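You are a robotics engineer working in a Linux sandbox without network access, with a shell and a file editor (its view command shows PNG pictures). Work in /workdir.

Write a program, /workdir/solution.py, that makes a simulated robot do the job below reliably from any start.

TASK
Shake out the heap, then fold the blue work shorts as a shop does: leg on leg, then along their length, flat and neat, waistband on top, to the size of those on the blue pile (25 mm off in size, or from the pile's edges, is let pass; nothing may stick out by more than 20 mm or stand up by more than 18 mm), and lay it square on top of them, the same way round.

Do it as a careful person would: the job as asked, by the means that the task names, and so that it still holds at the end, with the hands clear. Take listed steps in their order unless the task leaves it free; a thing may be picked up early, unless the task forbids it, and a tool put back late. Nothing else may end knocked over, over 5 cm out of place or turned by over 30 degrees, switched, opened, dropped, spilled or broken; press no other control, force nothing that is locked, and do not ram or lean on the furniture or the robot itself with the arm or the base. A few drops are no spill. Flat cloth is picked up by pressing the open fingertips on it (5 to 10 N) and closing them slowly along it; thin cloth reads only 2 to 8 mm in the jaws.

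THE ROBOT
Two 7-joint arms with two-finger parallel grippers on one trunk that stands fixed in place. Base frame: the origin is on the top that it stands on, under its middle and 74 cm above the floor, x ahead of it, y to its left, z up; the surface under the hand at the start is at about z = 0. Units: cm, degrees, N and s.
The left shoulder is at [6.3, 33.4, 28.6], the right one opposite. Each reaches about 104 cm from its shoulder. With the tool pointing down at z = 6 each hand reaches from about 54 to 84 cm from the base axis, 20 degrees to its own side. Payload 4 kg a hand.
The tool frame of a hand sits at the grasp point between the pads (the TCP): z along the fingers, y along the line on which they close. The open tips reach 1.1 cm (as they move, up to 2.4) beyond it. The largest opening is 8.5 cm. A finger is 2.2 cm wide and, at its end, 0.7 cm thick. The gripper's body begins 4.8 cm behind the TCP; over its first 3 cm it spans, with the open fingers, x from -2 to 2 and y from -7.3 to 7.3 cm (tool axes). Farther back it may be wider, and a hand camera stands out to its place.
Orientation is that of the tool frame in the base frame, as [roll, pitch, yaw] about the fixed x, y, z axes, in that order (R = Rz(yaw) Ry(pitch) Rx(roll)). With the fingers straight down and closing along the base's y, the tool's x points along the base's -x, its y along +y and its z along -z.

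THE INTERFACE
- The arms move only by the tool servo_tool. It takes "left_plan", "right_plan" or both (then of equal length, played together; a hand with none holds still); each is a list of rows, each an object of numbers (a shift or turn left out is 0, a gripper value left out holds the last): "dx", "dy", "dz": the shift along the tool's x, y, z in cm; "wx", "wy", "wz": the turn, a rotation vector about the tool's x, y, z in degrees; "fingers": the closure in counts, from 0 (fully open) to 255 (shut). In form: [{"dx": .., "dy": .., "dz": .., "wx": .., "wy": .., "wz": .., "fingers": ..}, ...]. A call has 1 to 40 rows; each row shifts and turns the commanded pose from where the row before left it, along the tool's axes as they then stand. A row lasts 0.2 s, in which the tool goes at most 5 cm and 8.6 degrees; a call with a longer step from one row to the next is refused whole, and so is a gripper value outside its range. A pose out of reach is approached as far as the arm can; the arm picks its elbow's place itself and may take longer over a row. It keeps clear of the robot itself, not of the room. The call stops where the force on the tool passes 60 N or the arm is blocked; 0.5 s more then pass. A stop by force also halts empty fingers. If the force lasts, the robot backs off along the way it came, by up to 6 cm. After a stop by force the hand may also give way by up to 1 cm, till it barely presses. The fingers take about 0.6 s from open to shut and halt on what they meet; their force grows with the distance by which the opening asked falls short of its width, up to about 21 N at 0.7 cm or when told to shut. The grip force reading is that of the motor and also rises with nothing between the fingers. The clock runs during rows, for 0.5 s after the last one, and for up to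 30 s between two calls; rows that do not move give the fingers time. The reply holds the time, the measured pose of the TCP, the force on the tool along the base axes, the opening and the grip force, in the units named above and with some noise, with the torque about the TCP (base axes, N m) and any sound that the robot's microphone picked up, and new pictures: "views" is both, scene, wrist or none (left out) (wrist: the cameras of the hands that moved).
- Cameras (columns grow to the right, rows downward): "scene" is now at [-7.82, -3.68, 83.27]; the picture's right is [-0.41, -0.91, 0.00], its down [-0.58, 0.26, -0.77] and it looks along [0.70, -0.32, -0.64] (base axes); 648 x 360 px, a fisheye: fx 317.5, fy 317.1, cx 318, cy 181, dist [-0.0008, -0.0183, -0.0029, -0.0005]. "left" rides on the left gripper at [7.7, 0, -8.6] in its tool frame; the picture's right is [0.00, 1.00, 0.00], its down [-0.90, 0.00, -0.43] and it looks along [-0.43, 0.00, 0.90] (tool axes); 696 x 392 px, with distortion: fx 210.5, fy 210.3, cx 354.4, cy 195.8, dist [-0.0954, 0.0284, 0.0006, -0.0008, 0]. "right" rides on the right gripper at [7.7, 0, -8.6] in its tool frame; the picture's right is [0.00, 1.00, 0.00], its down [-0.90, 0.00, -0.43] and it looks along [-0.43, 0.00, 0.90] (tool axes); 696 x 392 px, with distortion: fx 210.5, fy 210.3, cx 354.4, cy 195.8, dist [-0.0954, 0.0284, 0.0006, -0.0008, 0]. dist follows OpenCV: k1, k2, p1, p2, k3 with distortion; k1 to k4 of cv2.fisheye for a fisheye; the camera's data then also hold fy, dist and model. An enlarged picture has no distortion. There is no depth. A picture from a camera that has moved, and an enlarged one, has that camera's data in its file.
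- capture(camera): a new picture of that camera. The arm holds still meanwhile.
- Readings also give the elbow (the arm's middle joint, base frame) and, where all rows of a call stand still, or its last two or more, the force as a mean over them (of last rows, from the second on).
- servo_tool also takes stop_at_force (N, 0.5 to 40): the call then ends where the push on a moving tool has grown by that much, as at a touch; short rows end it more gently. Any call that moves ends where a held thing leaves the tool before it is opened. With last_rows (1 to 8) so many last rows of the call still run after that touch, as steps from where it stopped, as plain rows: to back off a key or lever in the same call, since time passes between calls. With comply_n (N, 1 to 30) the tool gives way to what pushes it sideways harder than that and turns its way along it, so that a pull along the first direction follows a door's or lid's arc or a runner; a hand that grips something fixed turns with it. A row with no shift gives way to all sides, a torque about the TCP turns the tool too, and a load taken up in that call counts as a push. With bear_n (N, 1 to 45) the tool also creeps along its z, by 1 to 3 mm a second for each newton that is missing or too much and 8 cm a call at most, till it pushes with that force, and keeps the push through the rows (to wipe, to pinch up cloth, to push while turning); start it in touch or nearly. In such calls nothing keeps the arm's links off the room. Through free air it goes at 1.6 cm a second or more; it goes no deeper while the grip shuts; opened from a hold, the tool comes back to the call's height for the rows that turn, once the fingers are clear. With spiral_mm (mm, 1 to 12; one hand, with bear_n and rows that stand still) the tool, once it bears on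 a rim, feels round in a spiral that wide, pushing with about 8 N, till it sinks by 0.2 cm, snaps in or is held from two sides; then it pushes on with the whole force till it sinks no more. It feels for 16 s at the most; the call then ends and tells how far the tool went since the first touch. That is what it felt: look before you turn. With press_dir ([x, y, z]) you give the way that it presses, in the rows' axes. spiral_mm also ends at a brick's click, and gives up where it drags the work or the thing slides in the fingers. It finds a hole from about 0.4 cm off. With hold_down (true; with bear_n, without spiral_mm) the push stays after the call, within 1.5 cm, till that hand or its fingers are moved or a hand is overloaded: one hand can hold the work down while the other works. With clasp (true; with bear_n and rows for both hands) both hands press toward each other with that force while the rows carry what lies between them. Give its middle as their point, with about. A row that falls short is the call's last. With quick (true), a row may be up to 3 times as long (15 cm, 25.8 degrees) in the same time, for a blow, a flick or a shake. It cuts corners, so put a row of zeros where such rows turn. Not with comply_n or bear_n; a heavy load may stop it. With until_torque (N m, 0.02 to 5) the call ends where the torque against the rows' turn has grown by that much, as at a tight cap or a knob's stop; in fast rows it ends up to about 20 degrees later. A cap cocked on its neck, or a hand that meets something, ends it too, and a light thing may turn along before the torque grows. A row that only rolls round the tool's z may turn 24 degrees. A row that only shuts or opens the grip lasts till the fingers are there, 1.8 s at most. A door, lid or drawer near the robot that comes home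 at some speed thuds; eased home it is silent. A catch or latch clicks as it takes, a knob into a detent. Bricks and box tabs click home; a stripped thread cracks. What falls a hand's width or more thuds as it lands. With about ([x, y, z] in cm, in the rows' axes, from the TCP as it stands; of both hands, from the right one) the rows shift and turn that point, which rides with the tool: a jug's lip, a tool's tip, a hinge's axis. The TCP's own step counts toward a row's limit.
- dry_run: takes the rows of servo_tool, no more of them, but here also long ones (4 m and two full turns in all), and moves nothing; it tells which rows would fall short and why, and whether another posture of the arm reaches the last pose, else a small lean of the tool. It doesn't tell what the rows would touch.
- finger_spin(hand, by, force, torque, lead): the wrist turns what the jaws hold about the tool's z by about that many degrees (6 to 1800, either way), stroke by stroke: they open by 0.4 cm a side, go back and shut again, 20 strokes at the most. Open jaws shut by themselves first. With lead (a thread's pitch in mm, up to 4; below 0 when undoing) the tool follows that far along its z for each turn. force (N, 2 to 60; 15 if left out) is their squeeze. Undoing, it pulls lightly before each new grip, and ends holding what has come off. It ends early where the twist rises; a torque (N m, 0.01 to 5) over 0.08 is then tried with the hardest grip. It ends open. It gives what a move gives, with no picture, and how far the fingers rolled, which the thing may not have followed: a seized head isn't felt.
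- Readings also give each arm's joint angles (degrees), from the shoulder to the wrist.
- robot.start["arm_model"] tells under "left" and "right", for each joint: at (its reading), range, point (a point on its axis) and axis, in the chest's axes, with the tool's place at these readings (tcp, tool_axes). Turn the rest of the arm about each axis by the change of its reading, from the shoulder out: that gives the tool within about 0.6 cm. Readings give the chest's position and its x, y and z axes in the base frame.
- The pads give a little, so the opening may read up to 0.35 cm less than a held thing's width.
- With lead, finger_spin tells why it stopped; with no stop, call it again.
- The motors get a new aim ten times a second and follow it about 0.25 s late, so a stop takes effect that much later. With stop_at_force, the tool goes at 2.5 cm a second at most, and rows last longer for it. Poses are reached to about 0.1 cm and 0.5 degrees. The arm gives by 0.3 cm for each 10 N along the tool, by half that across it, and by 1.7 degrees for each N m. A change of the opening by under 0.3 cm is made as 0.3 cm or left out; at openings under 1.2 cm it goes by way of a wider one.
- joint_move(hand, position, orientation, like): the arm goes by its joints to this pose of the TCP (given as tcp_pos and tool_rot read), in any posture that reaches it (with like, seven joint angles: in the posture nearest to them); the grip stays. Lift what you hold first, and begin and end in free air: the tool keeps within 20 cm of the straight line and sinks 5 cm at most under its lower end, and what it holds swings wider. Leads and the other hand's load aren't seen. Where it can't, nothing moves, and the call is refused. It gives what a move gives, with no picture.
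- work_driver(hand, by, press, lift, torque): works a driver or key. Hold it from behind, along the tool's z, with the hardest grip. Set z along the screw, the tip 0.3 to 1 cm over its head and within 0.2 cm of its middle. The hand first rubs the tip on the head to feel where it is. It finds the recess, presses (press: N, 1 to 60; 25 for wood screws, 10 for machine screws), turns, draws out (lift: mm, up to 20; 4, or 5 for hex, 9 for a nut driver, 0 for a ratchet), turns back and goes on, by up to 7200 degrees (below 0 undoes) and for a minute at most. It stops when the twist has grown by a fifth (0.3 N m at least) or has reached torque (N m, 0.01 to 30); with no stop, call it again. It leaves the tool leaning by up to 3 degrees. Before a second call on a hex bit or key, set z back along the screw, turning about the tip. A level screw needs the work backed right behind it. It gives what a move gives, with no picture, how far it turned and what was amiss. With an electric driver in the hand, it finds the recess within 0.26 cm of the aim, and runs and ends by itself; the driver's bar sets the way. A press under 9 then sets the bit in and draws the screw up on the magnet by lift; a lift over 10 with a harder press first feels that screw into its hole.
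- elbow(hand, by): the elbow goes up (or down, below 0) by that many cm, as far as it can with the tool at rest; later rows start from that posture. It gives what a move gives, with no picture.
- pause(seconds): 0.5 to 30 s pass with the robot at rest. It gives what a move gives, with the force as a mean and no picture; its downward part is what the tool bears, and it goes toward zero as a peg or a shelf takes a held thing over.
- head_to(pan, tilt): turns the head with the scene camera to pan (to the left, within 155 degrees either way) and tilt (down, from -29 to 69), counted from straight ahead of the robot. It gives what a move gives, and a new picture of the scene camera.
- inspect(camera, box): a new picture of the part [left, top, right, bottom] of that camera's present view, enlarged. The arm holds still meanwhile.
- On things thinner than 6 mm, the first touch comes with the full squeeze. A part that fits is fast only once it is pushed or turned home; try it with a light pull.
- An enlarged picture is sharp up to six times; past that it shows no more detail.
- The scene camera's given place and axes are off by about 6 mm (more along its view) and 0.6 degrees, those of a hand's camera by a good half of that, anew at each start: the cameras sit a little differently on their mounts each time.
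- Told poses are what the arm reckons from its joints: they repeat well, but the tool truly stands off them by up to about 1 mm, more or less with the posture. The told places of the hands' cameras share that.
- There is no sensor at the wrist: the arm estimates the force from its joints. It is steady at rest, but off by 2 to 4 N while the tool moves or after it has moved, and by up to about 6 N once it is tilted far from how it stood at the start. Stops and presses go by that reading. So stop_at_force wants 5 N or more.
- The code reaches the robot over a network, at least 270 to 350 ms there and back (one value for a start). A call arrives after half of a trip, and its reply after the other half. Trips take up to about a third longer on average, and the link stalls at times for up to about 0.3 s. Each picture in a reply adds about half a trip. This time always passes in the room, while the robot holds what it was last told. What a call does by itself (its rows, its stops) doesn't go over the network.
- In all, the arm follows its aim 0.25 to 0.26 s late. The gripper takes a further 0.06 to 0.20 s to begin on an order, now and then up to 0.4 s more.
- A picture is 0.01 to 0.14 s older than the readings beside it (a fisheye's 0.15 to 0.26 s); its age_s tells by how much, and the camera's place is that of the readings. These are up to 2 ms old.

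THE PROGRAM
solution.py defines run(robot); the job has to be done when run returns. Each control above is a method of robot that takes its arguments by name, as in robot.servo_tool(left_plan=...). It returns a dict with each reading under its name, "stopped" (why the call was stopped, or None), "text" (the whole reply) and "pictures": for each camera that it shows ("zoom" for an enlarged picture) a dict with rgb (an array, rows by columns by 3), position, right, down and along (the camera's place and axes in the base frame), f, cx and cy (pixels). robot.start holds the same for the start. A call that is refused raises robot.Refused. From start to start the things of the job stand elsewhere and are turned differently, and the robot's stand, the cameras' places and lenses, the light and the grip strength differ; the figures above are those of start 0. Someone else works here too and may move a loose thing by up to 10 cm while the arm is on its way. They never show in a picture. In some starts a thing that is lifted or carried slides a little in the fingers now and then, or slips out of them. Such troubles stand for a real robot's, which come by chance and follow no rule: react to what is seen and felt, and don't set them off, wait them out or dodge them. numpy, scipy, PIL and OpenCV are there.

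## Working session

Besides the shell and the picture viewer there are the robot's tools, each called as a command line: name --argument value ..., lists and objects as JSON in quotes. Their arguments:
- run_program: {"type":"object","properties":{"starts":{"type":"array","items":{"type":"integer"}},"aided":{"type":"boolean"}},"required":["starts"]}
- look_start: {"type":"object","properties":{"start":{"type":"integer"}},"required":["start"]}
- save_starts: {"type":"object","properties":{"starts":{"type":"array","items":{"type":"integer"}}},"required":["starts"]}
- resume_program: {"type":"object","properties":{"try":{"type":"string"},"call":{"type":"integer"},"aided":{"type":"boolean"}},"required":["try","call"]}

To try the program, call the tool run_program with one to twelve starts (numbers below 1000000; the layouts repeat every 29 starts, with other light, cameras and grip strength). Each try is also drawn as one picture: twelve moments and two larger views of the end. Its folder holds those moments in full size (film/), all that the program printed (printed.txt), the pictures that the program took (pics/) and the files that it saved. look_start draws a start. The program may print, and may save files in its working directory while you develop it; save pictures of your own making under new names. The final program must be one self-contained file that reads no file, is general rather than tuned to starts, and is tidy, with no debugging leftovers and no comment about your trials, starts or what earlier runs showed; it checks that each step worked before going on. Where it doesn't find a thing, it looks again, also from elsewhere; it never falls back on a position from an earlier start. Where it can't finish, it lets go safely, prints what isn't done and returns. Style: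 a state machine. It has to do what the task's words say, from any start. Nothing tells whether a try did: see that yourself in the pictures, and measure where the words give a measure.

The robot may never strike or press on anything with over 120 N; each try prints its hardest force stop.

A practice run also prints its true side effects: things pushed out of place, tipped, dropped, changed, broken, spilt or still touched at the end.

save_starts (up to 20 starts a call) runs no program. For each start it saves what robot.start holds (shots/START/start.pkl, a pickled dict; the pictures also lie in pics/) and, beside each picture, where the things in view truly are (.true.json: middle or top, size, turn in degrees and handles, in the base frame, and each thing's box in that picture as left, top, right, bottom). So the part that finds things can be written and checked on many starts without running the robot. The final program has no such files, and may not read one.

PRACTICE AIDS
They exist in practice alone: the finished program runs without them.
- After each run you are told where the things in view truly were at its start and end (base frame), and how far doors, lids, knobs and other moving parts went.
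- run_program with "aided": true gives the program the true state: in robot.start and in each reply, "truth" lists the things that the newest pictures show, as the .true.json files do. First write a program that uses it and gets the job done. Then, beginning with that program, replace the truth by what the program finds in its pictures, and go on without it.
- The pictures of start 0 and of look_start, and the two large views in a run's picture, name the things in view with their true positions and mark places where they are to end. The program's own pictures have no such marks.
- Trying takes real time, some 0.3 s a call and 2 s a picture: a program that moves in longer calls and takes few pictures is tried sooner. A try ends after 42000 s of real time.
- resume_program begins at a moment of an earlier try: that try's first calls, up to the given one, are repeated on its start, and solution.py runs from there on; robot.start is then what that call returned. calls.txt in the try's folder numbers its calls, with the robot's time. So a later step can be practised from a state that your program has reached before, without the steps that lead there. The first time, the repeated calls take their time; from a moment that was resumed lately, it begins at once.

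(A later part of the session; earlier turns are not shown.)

View /workdir/dev/m.png

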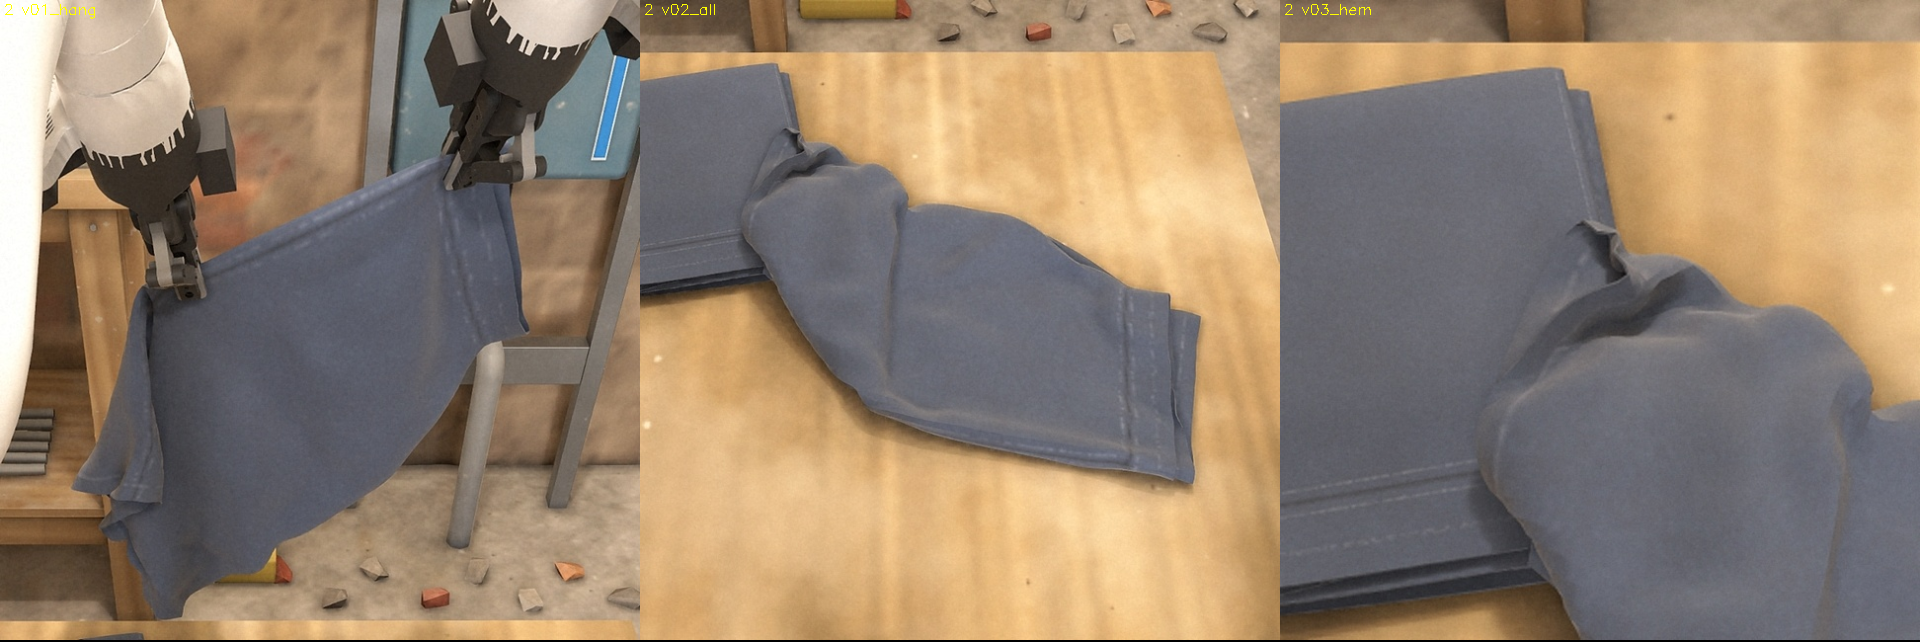

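```bash
cd /workdir; ls; ls src dev exp runs; wc -l src/* exp/* dev/*.py; cat src/a_geo.py
```

```text
__pycache__
dev
exp
pics
runs
shots
solution.py
src
start0
dev:
__pycache__
build.sh
c.py
cam.py
e1.py
e2.py
e3.py
e4.py
e5.py
grid.py
k.py
lib.py
lib0.py
list.py
m.png
mock.py
mont.py
piles.pkl
scenes0.png
scenes1.png
scenes2.png
see.py
t2.py
t3.py
t4.py
t5.py
t6.py
t7.py
tables.pkl
td.png
td.py

exp:
head.py
mk.sh
see.sh
x1.py
x2.py
x3.py
x4.py
x5.py
x6.py
x7.py
x8.py
x9.py

runs:
002_start1
004_start1
005_start1
006_start1
007_start1
007_start13
007_start2
008_start1
008_start13
008_start14
008_start17
008_start2
008_start3
008_start4
008_start6
009_start1
009_start13
009_start14
009_start17
009_start2
009_start3
009_start4
009_start6
010_start0
010_start12
010_start19
010_start20
010_start22
010_start25
010_start9
011_start14
012_start0
012_start11
012_start12
012_start13
012_start15
012_start19
012_start20
012_start24
012_start25
012_start28
012_start4
012_start9
013_start1
013_start12
013_start13
013_start14
013_start15
013_start2
013_start20
013_start24
013_start3
013_start4
013_start6
013_start7
014_start2
015_start2
016_start2
017_start2
018_start2
019_start2
020_start2
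021_start2
022_start2
023_start2
024_start2
025_start2

src:
a_geo.py
b_arms.py
c_eye.py
d_job.py
variants.py
z_dev.py
   306 src/a_geo.py
   265 src/b_arms.py
   120 src/c_eye.py
   375 src/d_job.py
     4 src/variants.py
    57 src/z_dev.py
    35 exp/head.py
     1 exp/mk.sh
     1 exp/see.sh
    11 exp/x1.py
    17 exp/x2.py
    13 exp/x3.py
    18 exp/x4.py
    19 exp/x5.py
    19 exp/x6.py
    24 exp/x7.py
    17 exp/x8.py
    13 exp/x9.py
    15 dev/c.py
    39 dev/cam.py
    24 dev/e1.py
    40 dev/e2.py
     4 dev/e3.py
    20 dev/e4.py
    18 dev/e5.py
    13 dev/grid.py
    11 dev/k.py
   187 dev/lib.py
   113 dev/lib0.py
    19 dev/list.py
    63 dev/mock.py
    14 dev/mont.py
    24 dev/see.py
     9 dev/t2.py
    18 dev/t3.py
    13 dev/t4.py
    28 dev/t5.py
     9 dev/t6.py
    13 dev/t7.py
    12 dev/td.py
  2021 total
"""Shake out a pair of shorts, fold them twice and lay them on the pile.

Units are cm and degrees, in the robot's base frame.
"""
import cv2
import numpy as np
from scipy.ndimage import binary_fill_holes, map_coordinates
from scipy.optimize import least_squares
from scipy.spatial.transform import Rotation

HANDS = ("left", "right")
SIDE = {"left": 1, "right": -1}
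OTHER = {"left": "right", "right": "left"}

# Outline of a folded pair: first axis from the middle fold to the side seam,
# second axis from the cross fold to the waistband.
FOLDED = np.array([(-15.5, -12.4), (11.2, -12.7), (13.4, 6.5), (5.7, 6.7),
                   (3.7, 9.7), (3.7, 13.8), (-15.1, 14.0)])
PILE_TOP = 3.2
TIP = 2.4           # the shut fingertips reach this far beyond the tool point


# ---------------------------------------------------------------- geometry

def unit(v):
    v = np.asarray(v, float)
    return v / (np.linalg.norm(v) + 1e-12)


def dist(a, b):
    return np.linalg.norm(np.asarray(a, float) - b, axis=-1)


def heading(angle):
    return np.array([np.cos(np.radians(angle)), np.sin(np.radians(angle))])


def bearing(v):
    return float(np.degrees(np.arctan2(v[1], v[0])))


def wrap(angle, period=360):
    return (angle + period / 2) % period - period / 2


def left_of(v):
    return np.array([-v[1], v[0]])


def placed(shape, origin, angle):
    """Points of a shape whose first axis is laid along the given angle."""
    shape = np.asarray(shape, float)
    return (np.asarray(origin) + shape[..., :1] * heading(angle)
            + shape[..., 1:] * heading(angle + 90))


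def local(points, origin, angle):
    """The inverse of placed()."""
    d = np.asarray(points, float) - origin
    return np.stack([d @ heading(angle), d @ heading(angle + 90)], -1)


def lifted(points, z):
    points = np.asarray(points, float)
    return np.concatenate([points, np.full(points.shape[:-1] + (1,), float(z))], -1)


def outline(polygon, spacing=0.5):
    """Evenly spaced points round a polygon."""
    ends = zip(polygon, np.roll(polygon, -1, 0))
    return np.vstack([np.linspace(a, b, max(1, int(dist(a, b) / spacing)), endpoint=False)
                      for a, b in ends])


# ---------------------------------------------------------------- plan grid

RES = 0.25
CORNER = np.array([105.0, 95.0])
GRID = np.stack(np.meshgrid(CORNER[0] - RES * np.arange(440),
                            CORNER[1] - RES * np.arange(760), indexing="ij"), -1)


def cell(points):
    """Column and row of points in the plan grid."""
    return ((CORNER - np.asarray(points, float)) / RES)[..., ::-1]


def value_at(field, points):
    c = cell(points).reshape(-1, 2)
    values = map_coordinates(field, [c[:, 1], c[:, 0]], order=1, mode="nearest")
    return values.reshape(np.shape(points)[:-1])


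def disc(radius):
    size = 2 * int(round(radius / RES)) + 1
    return cv2.getStructuringElement(cv2.MORPH_ELLIPSE, (size, size))


def depth(mask):
    """Signed distance to a mask's border, positive inside."""
    inside = cv2.distanceTransform(mask.astype("u1"), cv2.DIST_L2, 5)
    outside = cv2.distanceTransform((~mask).astype("u1"), cv2.DIST_L2, 5)
    return RES * np.clip(np.where(mask, inside - 0.5, 0.5 - outside), -999, 999)


def grown(mask, by):
    return depth(mask) > -by


def opened(mask, radius):
    return cv2.morphologyEx(mask.astype("u1"), cv2.MORPH_OPEN, disc(radius)) > 0


def filled(polygon):
    mask = np.zeros(GRID.shape[:2], "u1")
    cv2.fillPoly(mask, [np.round(cell(polygon) * 8).astype("i4")], 1, shift=3)
    return mask > 0


def area(mask):
    return mask.sum() * RES ** 2


def blobs(mask, least):
    """The connected parts of a mask with at least that area, largest first."""
    _, labels, stats, _ = cv2.connectedComponentsWithStats(mask.astype("u1"))
    order = 1 + np.argsort(-stats[1:, 4])
    return [labels == i for i in order if stats[i, 4] * RES ** 2 >= least]


# ---------------------------------------------------------------- pictures

def project(picture, points):
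    """Pixels of points in a picture, and which of them lie inside it."""
    d = np.asarray(points, float) - picture["position"]
    x, y, z = (d @ np.asarray(picture[axis]) for axis in ("right", "down", "along"))
    k = picture.get("dist")
    if k is not None and picture.get("model") == "fisheye":
        r = np.hypot(x, y) + 1e-9
        t = np.arctan2(r, z)
        gain = t * np.polyval([k[3], k[2], k[1], k[0], 1], t * t) / r
        u, v, seen = x * gain, y * gain, t < 1.1
    else:
        seen = z > 0.5
        u, v = x / np.maximum(z, 0.5), y / np.maximum(z, 0.5)
        if k is not None:
            r2 = u * u + v * v
            seen = seen & (r2 < 5)
            gain = np.polyval([k[4], k[1], k[0], 1], r2)
            u, v = (u * gain + 2 * k[2] * u * v + k[3] * (r2 + 2 * u * u),
                    v * gain + 2 * k[3] * u * v + k[2] * (r2 + 2 * v * v))
    u = u * picture["f"] + picture["cx"]
    v = v * picture.get("fy", picture["f"]) + picture["cy"]
    rows, columns = picture["rgb"].shape[:2]
    seen = seen & (u >= 0) & (u <= columns - 1) & (v >= 0) & (v <= rows - 1)
    return np.stack([u, v], -1), seen


def sample(picture, image, points):
    """An image's values where its picture shows a 2-d array of points."""
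    pixels, seen = project(picture, points)
    pixels = np.where(seen[..., None], pixels, -9).astype("f4")
    return cv2.remap(image, pixels[..., 0], pixels[..., 1], cv2.INTER_LINEAR), seen


def blueness(picture, blur=1.0):
    rgb = cv2.GaussianBlur(picture["rgb"].astype("f4"), (0, 0), blur)
    return (rgb[..., 2] - rgb[..., 0]) / (rgb.sum(-1) + 15)


def plan_blueness(picture, z):
    return sample(picture, blueness(picture), lifted(GRID, z))


def cast(picture, points, z):
    """Where the camera's rays through points meet the level z."""
    eye = np.asarray(picture["position"], float)
    d = np.asarray(points, float) - eye
    return eye[:2] + d[..., :2] * ((z - eye[2]) / np.minimum(d[..., 2:], -1.0))


def corrected(picture, error):
    """A picture with its camera moved by a shift and a turn in its own axes."""
    axes = np.array([picture[axis] for axis in ("right", "down", "along")], float).T
    right, down, along = (axes @ Rotation.from_rotvec(error[3:], degrees=True).as_matrix()).T
    return dict(picture, position=picture["position"] + axes @ error[:3],
                right=right, down=down, along=along)


def find_pads(picture, tcp, axes):
    """A point on the shut jaws and the point where the picture seems to show it.

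    The mark is the pair of light pads between the dark fingers.
    """
    step = 0.05
    face = np.sign(axes[:, 0] @ (picture["position"] - tcp))
    origin = tcp + TIP * axes[:, 2] + 1.1 * face * axes[:, 0]
    z, y = np.meshgrid(np.arange(-4.2, -0.9, step), np.arange(-1.15, 1.16, step), indexing="ij")
    mark = ((z > -3.6) & (abs(y) > 0.07) & (abs(y) < 0.58)).astype("f4")
    z, y = np.meshgrid(np.arange(-7.2, 2.1, step), np.arange(-4.15, 4.16, step), indexing="ij")
    points = origin + z[..., None] * axes[:, 2] + y[..., None] * axes[:, 1]
    grey, _ = sample(picture, picture["rgb"].astype("f4").mean(-1), points)
    match = cv2.matchTemplate(grey, cv2.GaussianBlur(mark, (0, 0), 1.2), cv2.TM_CCOEFF_NORMED)
    _, best, _, (column, row) = cv2.minMaxLoc(match)
    if best < 0.8:
        return None
    return origin, origin + (row * step - 3) * axes[:, 2] + (column * step - 3) * axes[:, 1]


def camera_error(view, sightings):
    """The mounting error that explains where the pads were seen."""
    def misfit(error):
        moved = corrected(view, error)
        off = [project(moved, true)[0] - project(view, seen)[0] for true, seen in sightings]
        return np.r_[np.ravel(off) / 0.3, error / [0.6, 0.6, 1.2, 0.6, 0.6, 0.6]]
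    return least_squares(misfit, np.zeros(6), loss="soft_l1", f_scale=3, diff_step=None).x


def tones(picture):
    """The blueness of the table's wood and of the cloth."""
    blue, seen = plan_blueness(picture, 0)
    wood = float(np.percentile(blue[seen & (dist(GRID, (26, 0)) < 12)], 40))
    near = seen & (GRID[..., 0] > 18) & (dist(GRID, (0, 0)) < 90)
    cloth = opened(near & (blue > wood + 0.17) & (blue < wood + 0.33), 5)
    return wood, float(np.percentile(blue[cloth], 60)) if cloth.any() else wood + 0.23


def find_table(picture, wood, hidden):
    """The corners of the table top: the rectangle best lined by steps from wood to dark."""
    blue, seen = plan_blueness(picture, 0)
    red = cv2.GaussianBlur(picture["rgb"][..., 0].astype("f4"), (0, 0), 0.7)
    light = sample(picture, np.log(red + 10), lifted(GRID, 0))[0]
    layers = np.dstack([light, blue, seen & ~hidden]).astype("f4")
    along, across = np.arange(-20, 115.0), np.arange(-95, 96.0)
    lattice = np.stack(np.meshgrid(along, across, indexing="ij"), -1)
    fits = []
    for angle in np.arange(-70, 70.1, 1):
        where = cell(placed(lattice, (0, 0), angle)).astype("f4")
        turned = cv2.remap(layers, where, None, cv2.INTER_LINEAR)

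        def edge(way, axis):
            inner, outer = np.roll(turned, way, axis), np.roll(turned, -way, axis)
            step = np.clip((inner[..., 0] - outer[..., 0]) / 0.25, 0, 1)
            counts = (inner[..., 1] < wood + 0.06) & (np.roll(outer, -way, axis)[..., 1] < wood + 0.17)
            return (step * counts - 0.2) * inner[..., 2] * outer[..., 2]

        lefts = np.where(across > 10, edge(1, 1).cumsum(0), -99)
        rights = np.where(across < -10, edge(-1, 1).cumsum(0), -99)
        fronts = edge(1, 0).cumsum(1)
        rows, left, right = np.arange(len(along)), lefts.argmax(1), rights.argmax(1)
        score = lefts[rows, left] + rights[rows, right] + fronts[rows, left] - fronts[rows, right]
        far = np.where(along > 45, score, -99).argmax()
        fits.append((score[far], angle, along[far], across[left[far]], across[right[far]]))
    _, angle, far, left, right = max(fits)
    return placed([(-20, right), (far, right), (far, left), (-20, left)], (0, 0), angle)


def fit_outline(shape, mask, hidden, guesses, foot=None):
    """The (misfit, origin, angle) of a shape whose border best follows a mask's.

    The misfit is the share of the area in which the two differ. For a thick
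    thing, foot tells where the picture shows the lower end of its sides.
    """
    field, blind = depth(mask), depth(hidden)
    rim = outline(shape)

    def offsets(x):
        points = placed(rim, x[:2], x[2])
        off = value_at(field, points)
        if foot is not None:
            off = np.minimum(off, value_at(field, foot(points)))
        return np.where(value_at(blind, points) > -1, 0.3, off)

    def misfit(x):
        return area((filled(placed(shape, x[:2], x[2])) ^ mask) & ~hidden) / max(area(mask), 1)

    fits = [least_squares(offsets, guess, loss="cauchy", f_scale=0.5, max_nfev=25).x
            for guess in sorted(guesses, key=misfit)[:5]]
    best = min(fits, key=misfit)
    return misfit(best), best[:2], wrap(best[2])


def find_pile(picture, cloth, hidden):
    """The (misfit, centre, angle) of the pile, from the cloth seen at its top's level."""
    def foot(points):
        return cast(picture, lifted(points, PILE_TOP / 2), PILE_TOP)

    fits = []
    for part in blobs(cloth, 250):
        part = binary_fill_holes(part)
        middle = GRID[part].mean(0)
        guesses = [np.r_[middle - placed((-2.5, -1), (0, 0), a), a] for a in range(0, 360, 10)]
        fits.append(fit_outline(FOLDED, part, hidden, guesses, foot))
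    return min(fits, key=lambda fit: fit[0], default=None)


def shadow(picture, limbs, z):
    """What limbs (end, end, radius) hide of the level z in a picture."""
    eye = np.asarray(picture["position"], float)
    rays = lifted(GRID[::2, ::2], z) - eye
    rays /= np.linalg.norm(rays, axis=-1, keepdims=True)
    hidden = np.zeros(rays.shape[:2], bool)
    for a, b, radius in limbs:
        for point in np.linspace(a, b, 2 + int(dist(a, b) / 4)) - eye:
            hidden |= rays @ point > np.sqrt(max(point @ point - radius ** 2, 0))
    return hidden.repeat(2, 0).repeat(2, 1)
```

```bash
cd /workdir; cat src/b_arms.py
```

```text
# ---------------------------------------------------------------- arms
#
# A pose is [x, y, z, yaw, lean_x, lean_y]: the place of the shut fingertips, the
# side on which the hand's camera stands, and where the fingers point off the plumb.

UPPER_ARM, FOREARM, HAND = 42.1, 31.4, 33.4
DOWN = np.diag([1.0, -1.0, -1.0])


def shoulder(hand):
    return np.array([6.0, 33.0 * SIDE[hand], 28.6])


def tool_axes(pose):
    lean = Rotation.from_rotvec([pose[5], -pose[4], 0], degrees=True)
    return (lean * Rotation.from_euler("z", pose[3], degrees=True)).as_matrix() @ DOWN


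def strain(hand, tip, leans):
    """How far the arm is from being at ease with its tips there, for each lean."""
    size = np.linalg.norm(leans, axis=-1, keepdims=True) + 1e-9
    axis = np.concatenate([np.sin(np.radians(size)) * leans / size, -np.cos(np.radians(size))], -1)
    wrist = tip - HAND * axis - shoulder(hand)
    span, out = np.linalg.norm(wrist, axis=-1), np.linalg.norm(wrist[..., :2], axis=-1)
    cosine = (FOREARM ** 2 + span ** 2 - UPPER_ARM ** 2) / (2 * FOREARM * span)
    slope = np.arctan2(wrist[..., 2], out) - np.arccos(np.clip(cosine, -1, 1))
    along = (np.cos(slope) * (wrist[..., :2] * axis[..., :2]).sum(-1) / out
             + np.sin(slope) * axis[..., 2])
    bend = np.degrees(np.arccos(np.clip(along, -1, 1)))
    return np.maximum.reduce([0 * span, span - 70.5, 32 - span, 15 - out, (bend - 106) / 2])


def eased(hand, pose, way=None):
    """The pose with the least added lean, along a given way or else the arm's, that is at ease."""
    pose = np.array(pose, float)
    if way is None:
        way = unit(pose[:2] - shoulder(hand)[:2])
    amounts = np.arange(-60, 101.0)
    leans = pose[4:] + amounts[:, None] * way
    pose[4:] = leans[np.argmin(100 * strain(hand, pose[:3], leans) + abs(amounts))]
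    return pose


def aloft(hand, xy, z, yaw):
    return eased(hand, np.r_[xy, z, yaw, 0, 0])


def level(hand, xy, z, yaw):
    """A pose with both fingertips at the height z, leaning no more than the reach needs."""
    pose = eased(hand, np.r_[xy, z, yaw, 0, 0], heading(yaw))
    if np.hypot(*pose[4:]) > 50:
        pose = aloft(hand, xy, z, yaw)
    pose[2] += 1.1 * np.sin(np.radians(np.hypot(*pose[4:])))
    return pose


def raised(pose, by):
    return pose + [0, 0, by, 0, 0, 0]


def shifted(pose, by):
    return pose + np.r_[by, 0, 0, 0, 0]


def closure(opening):
    return int(round(255 * (1 - opening / 8.5)))


class Setback(Exception):
    """A step didn't work; the cloth has to be taken up afresh."""


class Arms:
    """The two arms, moved along poses."""

    def __init__(self, robot):
        self.robot = robot
        self.poses = {}
        self.read(robot.start)

    def read(self, reply):
        self.reply = reply
        for hand in HANDS:
            axes = self.axes(hand)
            tip = self.tcp(hand) + TIP * axes[:, 2]
            lean = np.degrees(np.arccos(np.clip(-axes[2, 2], -1, 1))) * unit(axes[:2, 2])
            yaw = bearing((tool_axes([0, 0, 0, 0, *lean]) @ DOWN).T @ axes[:, 0])
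            out = bearing(tip - shoulder(hand))
            self.poses[hand] = np.r_[tip, out + wrap(yaw - out), lean]
        return reply

    def tcp(self, hand):
        return np.array(self.reply[hand + "_tcp_pos"], float)

    def axes(self, hand):
        return Rotation.from_euler("xyz", self.reply[hand + "_tool_rot"], degrees=True).as_matrix()

    def xy(self, hand):
        return self.poses[hand][:2]

    def yaw(self, hand):
        return self.poses[hand][3]

    def width(self, hand):
        return self.reply[hand + "_width"]

    def holds(self, hand):
        return 0.12 < self.width(hand) < 3.2

    def span(self):
        return float(dist(self.poses["left"][:3], self.poses["right"][:3]))

    def limbs(self, hands=HANDS):
        """The arms as rods (end, end, radius)."""
        rods = []
        for hand in hands:
            top, elbow = shoulder(hand), np.array(self.reply[hand + "_elbow"], float)
            tcp, axes = self.tcp(hand), self.axes(hand)
            wrist, palm = tcp - 31 * axes[:, 2], tcp - 9 * axes[:, 2]
            rods += [(top * [1, 1, 0], top, 6), (top, elbow, 7), (elbow, wrist, 6),
                     (wrist, palm, 5.5), (palm, palm + 7 * axes[:, 0], 4), (palm, tcp, 3)]
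        return rods

    def rows(self, hand, poses, fingers):
        place, axes, rows = self.tcp(hand), self.axes(hand), []
        for i, pose in enumerate(poses):
            to_axes = tool_axes(pose)
            to_place = pose[:3] - TIP * to_axes[:, 2]
            turn = Rotation.from_matrix(axes.T @ to_axes).as_rotvec(degrees=True)
            row = dict(zip(("dx", "dy", "dz", "wx", "wy", "wz"),
                           map(float, np.r_[axes.T @ (to_place - place), turn])))
            if fingers is not None:
                counts = np.atleast_1d(fingers)
                row["fingers"] = int(counts[min(i, len(counts) - 1)])
            rows.append(row)
            place, axes = to_place, to_axes
        return rows

    def play(self, paths, fingers=None, **options):
        """Runs one row for each pose. Fingers: counts for all hands, or by hand."""
        counts = fingers if isinstance(fingers, dict) else dict.fromkeys(paths, fingers)
        plans = {hand + "_plan": self.rows(hand, poses, counts.get(hand))
                 for hand, poses in paths.items()}
        return self.read(self.robot.servo_tool(**plans, **options))

    def route(self, stations, step):
        """Poses, one for each row, that lead the hands together through the stations."""
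        turn = 7.5 if step < 5 else min(2.2 * step, 22)
        here = {hand: self.poses[hand] for station in stations for hand in station}
        paths = {hand: [] for hand in here}
        for station in stations:
            goal = {hand: np.asarray(station.get(hand, here[hand]), float) for hand in here}
            ts = np.linspace(0, 1, 41)
            fine = {hand: np.array([here[hand] + t * (goal[hand] - here[hand]) for t in ts])
                    for hand in here}
            for hand in here:
                fine[hand][1:-1] = [eased(hand, pose) if pose[2] > 6 else pose
                                    for pose in fine[hand][1:-1]]
            moves = np.array([np.diff(poses, axis=0) for poses in fine.values()])
            turns = np.linalg.norm(moves[..., 3:], axis=-1)
            shifts = np.linalg.norm(moves[..., :3], axis=-1) + TIP * np.radians(turns)
            clock = np.r_[0, np.cumsum(np.maximum(shifts / step, turns / turn).max(0) + 1e-6)]
            ticks = np.linspace(0, clock[-1], int(np.ceil(clock[-1])) + 1)[1:]
            for hand in here:
                paths[hand] += list(np.stack([np.interp(ticks, clock, c) for c in fine[hand].T], -1))
            here = goal
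        return paths

    def move(self, *stations, step=9.0, fingers=None):
        """Moves through stations, each a pose by hand, at step cm a row."""
        paths = self.route(stations, step)
        for _ in range(4):
            for first in range(0, len(next(iter(paths.values()))), 40):
                part = {hand: poses[first:first + 40] for hand, poses in paths.items()}
                reply = self.play(part, fingers, quick=step > 5 or first > 0)
                if reply["stopped"]:
                    raise Setback("a move was stopped: " + str(reply["stopped"]))
                gaps = np.max([dist(np.array(poses)[:, :3], self.poses[hand][:3])
                               for hand, poses in part.items()], axis=0)
                if gaps[-1] > 1.2:
                    break
            else:
                return
            log('SHORT', gaps[-1].round(1), reply['text'].replace('\n', ' | '))  #DEV
            rest = range(first + min(gaps.argmin() + 1, len(gaps) - 1), len(next(iter(paths.values()))))
            paths = self.route([{hand: poses[i] for hand, poses in paths.items()} for i in rest], step)
        if gaps[-1] > 4:
            raise Setback("an arm can't get where it should")

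    def swing(self, start, goal):
        """Stations that lead free hands round their shoulders rather than close past them."""
        stations = [{} for _ in range(4)]
        for hand in goal:
            centre = shoulder(hand)[:2]
            a, b = start[hand][:2] - centre, goal[hand][:2] - centre
            for station, t in zip(stations, (0.25, 0.5, 0.75, 1)):
                pose = (1 - t) * start[hand] + t * goal[hand]
                pose[:2] = centre + (((1 - t) * np.hypot(*a) + t * np.hypot(*b))
                                     * heading((1 - t) * bearing(a) + t * bearing(b)))
                station[hand] = eased(hand, pose) if t < 1 else pose
        return stations

    def rest_pose(self, hand):
        return np.array([40.0, 56.0 * SIDE[hand], 26, 0, 0, 0])

    def home(self, hands=HANDS):
        """The arms to their rest, elbows up and wrists unwound."""
        for hand in hands:
            pose = self.rest_pose(hand)
            axes, out = tool_axes(pose), bearing(pose[:3] - shoulder(hand))
            self.read(self.robot.joint_move(
                hand=hand, position=(pose[:3] - TIP * axes[:, 2]).tolist(),
                orientation=Rotation.from_matrix(axes).as_euler("xyz", degrees=True).tolist(),
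                like=[-SIDE[hand] * out, 18, 0, 90, 0, 72, SIDE[hand] * out]))

    def twisted(self, hand):
        """Whether the arm has wound itself far from its usual posture."""
        joints = self.reply[hand + "_joint angles"]
        out = bearing(self.poses[hand][:3] - shoulder(hand))
        return abs(joints[0] + SIDE[hand] * out) > 70 or abs(joints[4]) > 80

    def withdraw(self, hands=HANDS, fingers=None):
        """Straight up from the cloth, and out of the head camera's way."""
        up = {hand: raised(self.poses[hand], max(0, 14 - self.poses[hand][2])) for hand in hands}
        self.move({hand: raised(self.poses[hand], 2) for hand in hands}, up,
                  *self.swing(up, {hand: self.rest_pose(hand) for hand in hands}), step=12, fingers=fingers)
        self.home([hand for hand in hands if self.twisted(hand)])

    def pinch(self, grips, opening, over=0.0, force=7):
        """Presses the open tips on the cloth at (place, yaw) by hand, and closes them along it."""
        low = {hand: level(hand, xy, over + 0.5, yaw) for hand, (xy, yaw) in grips.items()}
        start = {hand: raised(self.poses[hand], max(0, 12 - self.poses[hand][2])) for hand in low}
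        self.move(start, *self.swing(start, {hand: raised(pose, 11) for hand, pose in low.items()}),
                  {hand: raised(pose, 2.5) for hand, pose in low.items()}, low, low,
                  fingers=dict.fromkeys(low, closure(opening)))
        self.gather(low, opening, force)

    def gather(self, hands, opening, force=7):
        counts = np.r_[[closure(opening)] * 4, np.linspace(closure(opening), 255, 7)[1:]]
        self.play({hand: [self.poses[hand]] * len(counts) for hand in hands}, counts,
                  bear_n=force)
        note('pinch')  #DEV

    def unpinch(self, slides, opening, force=4):
        """The reverse of a pinch: presses lightly and opens, each hand sliding as told."""
        shares = np.r_[0, 0, 0, np.linspace(0, 1, 5)[1:], 1]
        counts = np.r_[255, 255, 255, np.linspace(closure(1.0), closure(opening), 5)[1:], closure(opening)]
        self.play({hand: [shifted(self.poses[hand], share * slide) for share in shares]
                   for hand, slide in slides.items()}, counts, bear_n=force)
        note('unpinch')  #DEV

    def shake(self, hands, stroke=10):
        self.play({hand: [raised(self.poses[hand], -stroke), self.poses[hand]] * 2 + [self.poses[hand]] * 2
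                   for hand in hands}, quick=True)

    def stretch(self, most):
        """Draws the hands apart till the cloth is taut, and tells their distance."""
        way = unit(self.xy("left") - self.xy("right")) * max(most - self.span(), 1) / 2
        rows = int(np.ceil(np.linalg.norm(way) / 1.0))
        self.play({hand: [shifted(self.poses[hand], SIDE[hand] * way * (i + 1) / rows) for i in range(rows)]
                   for hand in HANDS}, stop_at_force=6)
        note('taut %.1f' % self.span())  #DEV
        return self.span()
```

```bash
cd /workdir; cat src/c_eye.py
```

```text
# ---------------------------------------------------------------- seeing

class View:
    """One picture seen from above: where it shows cloth, and what it can't show."""

    def __init__(self, picture, tone, limbs, z):
        self.picture = picture
        blue, seen = plan_blueness(picture, z)
        post = (GRID[..., 0] < 12) & (abs(GRID[..., 1]) < 40)
        self.hidden = ~seen | post | shadow(picture, limbs, z)
        self.blue = opened((blue > tone - 0.075) & (blue < tone + 0.1) & ~self.hidden, 0.5)
        self.cloth = grown(opened(self.blue & (blue > tone - 0.04), 0.5), 1.0) & self.blue


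class Eye:
    """The head camera, and what it has found of the table and the pile."""

    def __init__(self, robot, arms):
        self.robot, self.arms = robot, arms
        self.error = np.zeros(6)
        self.pile = None

    def aim(self, pan, tilt):
        self.wide = self.arms.read(self.robot.head_to(pan=pan, tilt=tilt))["pictures"]["scene"]

    def enlarged(self, points):
        pixels, _ = project(self.wide, np.asarray(points, float))
        size = self.wide["rgb"].shape[1::-1]
        box = np.r_[np.clip(pixels.min(0), 0, np.subtract(size, 20)), np.clip(pixels.max(0), 20, size)]
        reply = self.robot.inspect(camera="scene", box=[int(edge) for edge in box])
        seen_truth(reply)  #DEV
        return reply["pictures"]["zoom"]

    def calibrate(self):
        """Finds how the head camera sits, by looking at the shut jaws in known places."""
        sightings = []
        for x, y, z in ((34, 15, 12), (54, 24, 16)):
            poses = {}
            for hand in HANDS:
                tip = np.array([x, y * SIDE[hand], z], float)
                away = unit((tip - self.wide["position"])[:2])
                poses[hand] = np.r_[tip, bearing(away), -25 * away]
            self.arms.move(poses, poses, poses, fingers=255)
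            for hand in HANDS:
                close = self.enlarged(poses[hand][:3] + 7 * np.r_[np.eye(3), -np.eye(3)])
                sightings.append(find_pads(close, self.arms.tcp(hand), self.arms.axes(hand)))
        sightings = [pair for pair in sightings if pair is not None]
        if sightings:
            self.error = camera_error(self.wide, sightings)
        log('calib', len(sightings), self.error.round(2))  #DEV

    def survey(self):
        """Finds the table and the colour of the cloth."""
        picture = corrected(self.wide, self.error)
        wood, self.tone = tones(picture)
        hidden = View(picture, self.tone, self.arms.limbs(), 0).hidden
        self.table = filled(find_table(picture, wood, hidden))
        self.open_table = depth(self.table & ~hidden)

    def view(self, points=None, z=0.5):
        """A new view of the given places, or of the whole table."""
        if points is None:
            picture = self.robot.capture(camera="scene")["pictures"]["scene"]
        else:
            picture = self.enlarged(lifted(points, 0))
        return View(corrected(picture, self.error), self.tone, self.arms.limbs(), z)

    def around(self, points, margin, z=0.5):
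        points = np.reshape(points, (-1, 1, 2)) + margin * np.r_[np.eye(2), -np.eye(2)]
        return self.view(points.reshape(-1, 2), z)

    def on_table(self, mask, least):
        return [part for part in blobs(mask, least) if area(part & self.table) > 0.3 * area(part)]

    def set_pile(self, centre, angle):
        self.pile = centre, angle
        shape = placed(FOLDED, centre, angle)
        self.pile_mask = grown(filled(shape) | filled(cast(self.wide, lifted(shape, PILE_TOP), 0)), 1.8)
        self.off_pile = -depth(self.pile_mask)
        self.room = np.minimum(self.open_table, self.off_pile)

    def shorts(self, view):
        """The shorts in a view: the largest piece of cloth beside the pile."""
        parts = self.on_table(opened(view.cloth & ~self.pile_mask, 0.75), 25)
        if not parts:
            raise Setback("the shorts aren't in sight")
        return binary_fill_holes(grown(parts[0], 1.0) & view.cloth & ~self.pile_mask)


def farthest(mask, way, near=None, within=16):
    """The point of a mask that lies farthest in a direction."""
    points = GRID[mask]
    if near is not None:
        points = points[dist(points, near) < within]
    if len(points) < 20:
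        raise Setback("a corner isn't where it should be")
    reach = points @ unit(way)
    return points[reach > reach.max() - 0.3].mean(0)


def seam_grip(mask, corner, other, hand):
    """The place and yaw for a pleat across the seam that runs from a corner toward the other.

    Seen from the waist, which the right hand takes, the cloth lies right of the seam.
    """
    along = unit(other - corner)
    inward = SIDE[hand] * left_of(along)
    points = GRID[mask] - corner
    run, offset = points @ along, points @ inward
    steps = np.arange(2.5, 9.1, 0.5)
    rim = [offset[(abs(run - s) < 0.3) & (abs(offset) < 1 + 0.7 * s)] for s in steps]
    rim = np.array([(s, part.min()) for s, part in zip(steps, rim) if len(part)])
    if len(rim) < 6:
        raise Setback("the seam isn't to be seen")
    slope, start = np.polyfit(*rim.T, 1)
    inward_here = unit(inward - np.clip(slope, -0.5, 0.5) * along)
    place = corner + GRIP_ALONG * along + (start + slope * GRIP_ALONG) * inward + GRIP_IN * inward_here
    return place, bearing(inward_here)
```

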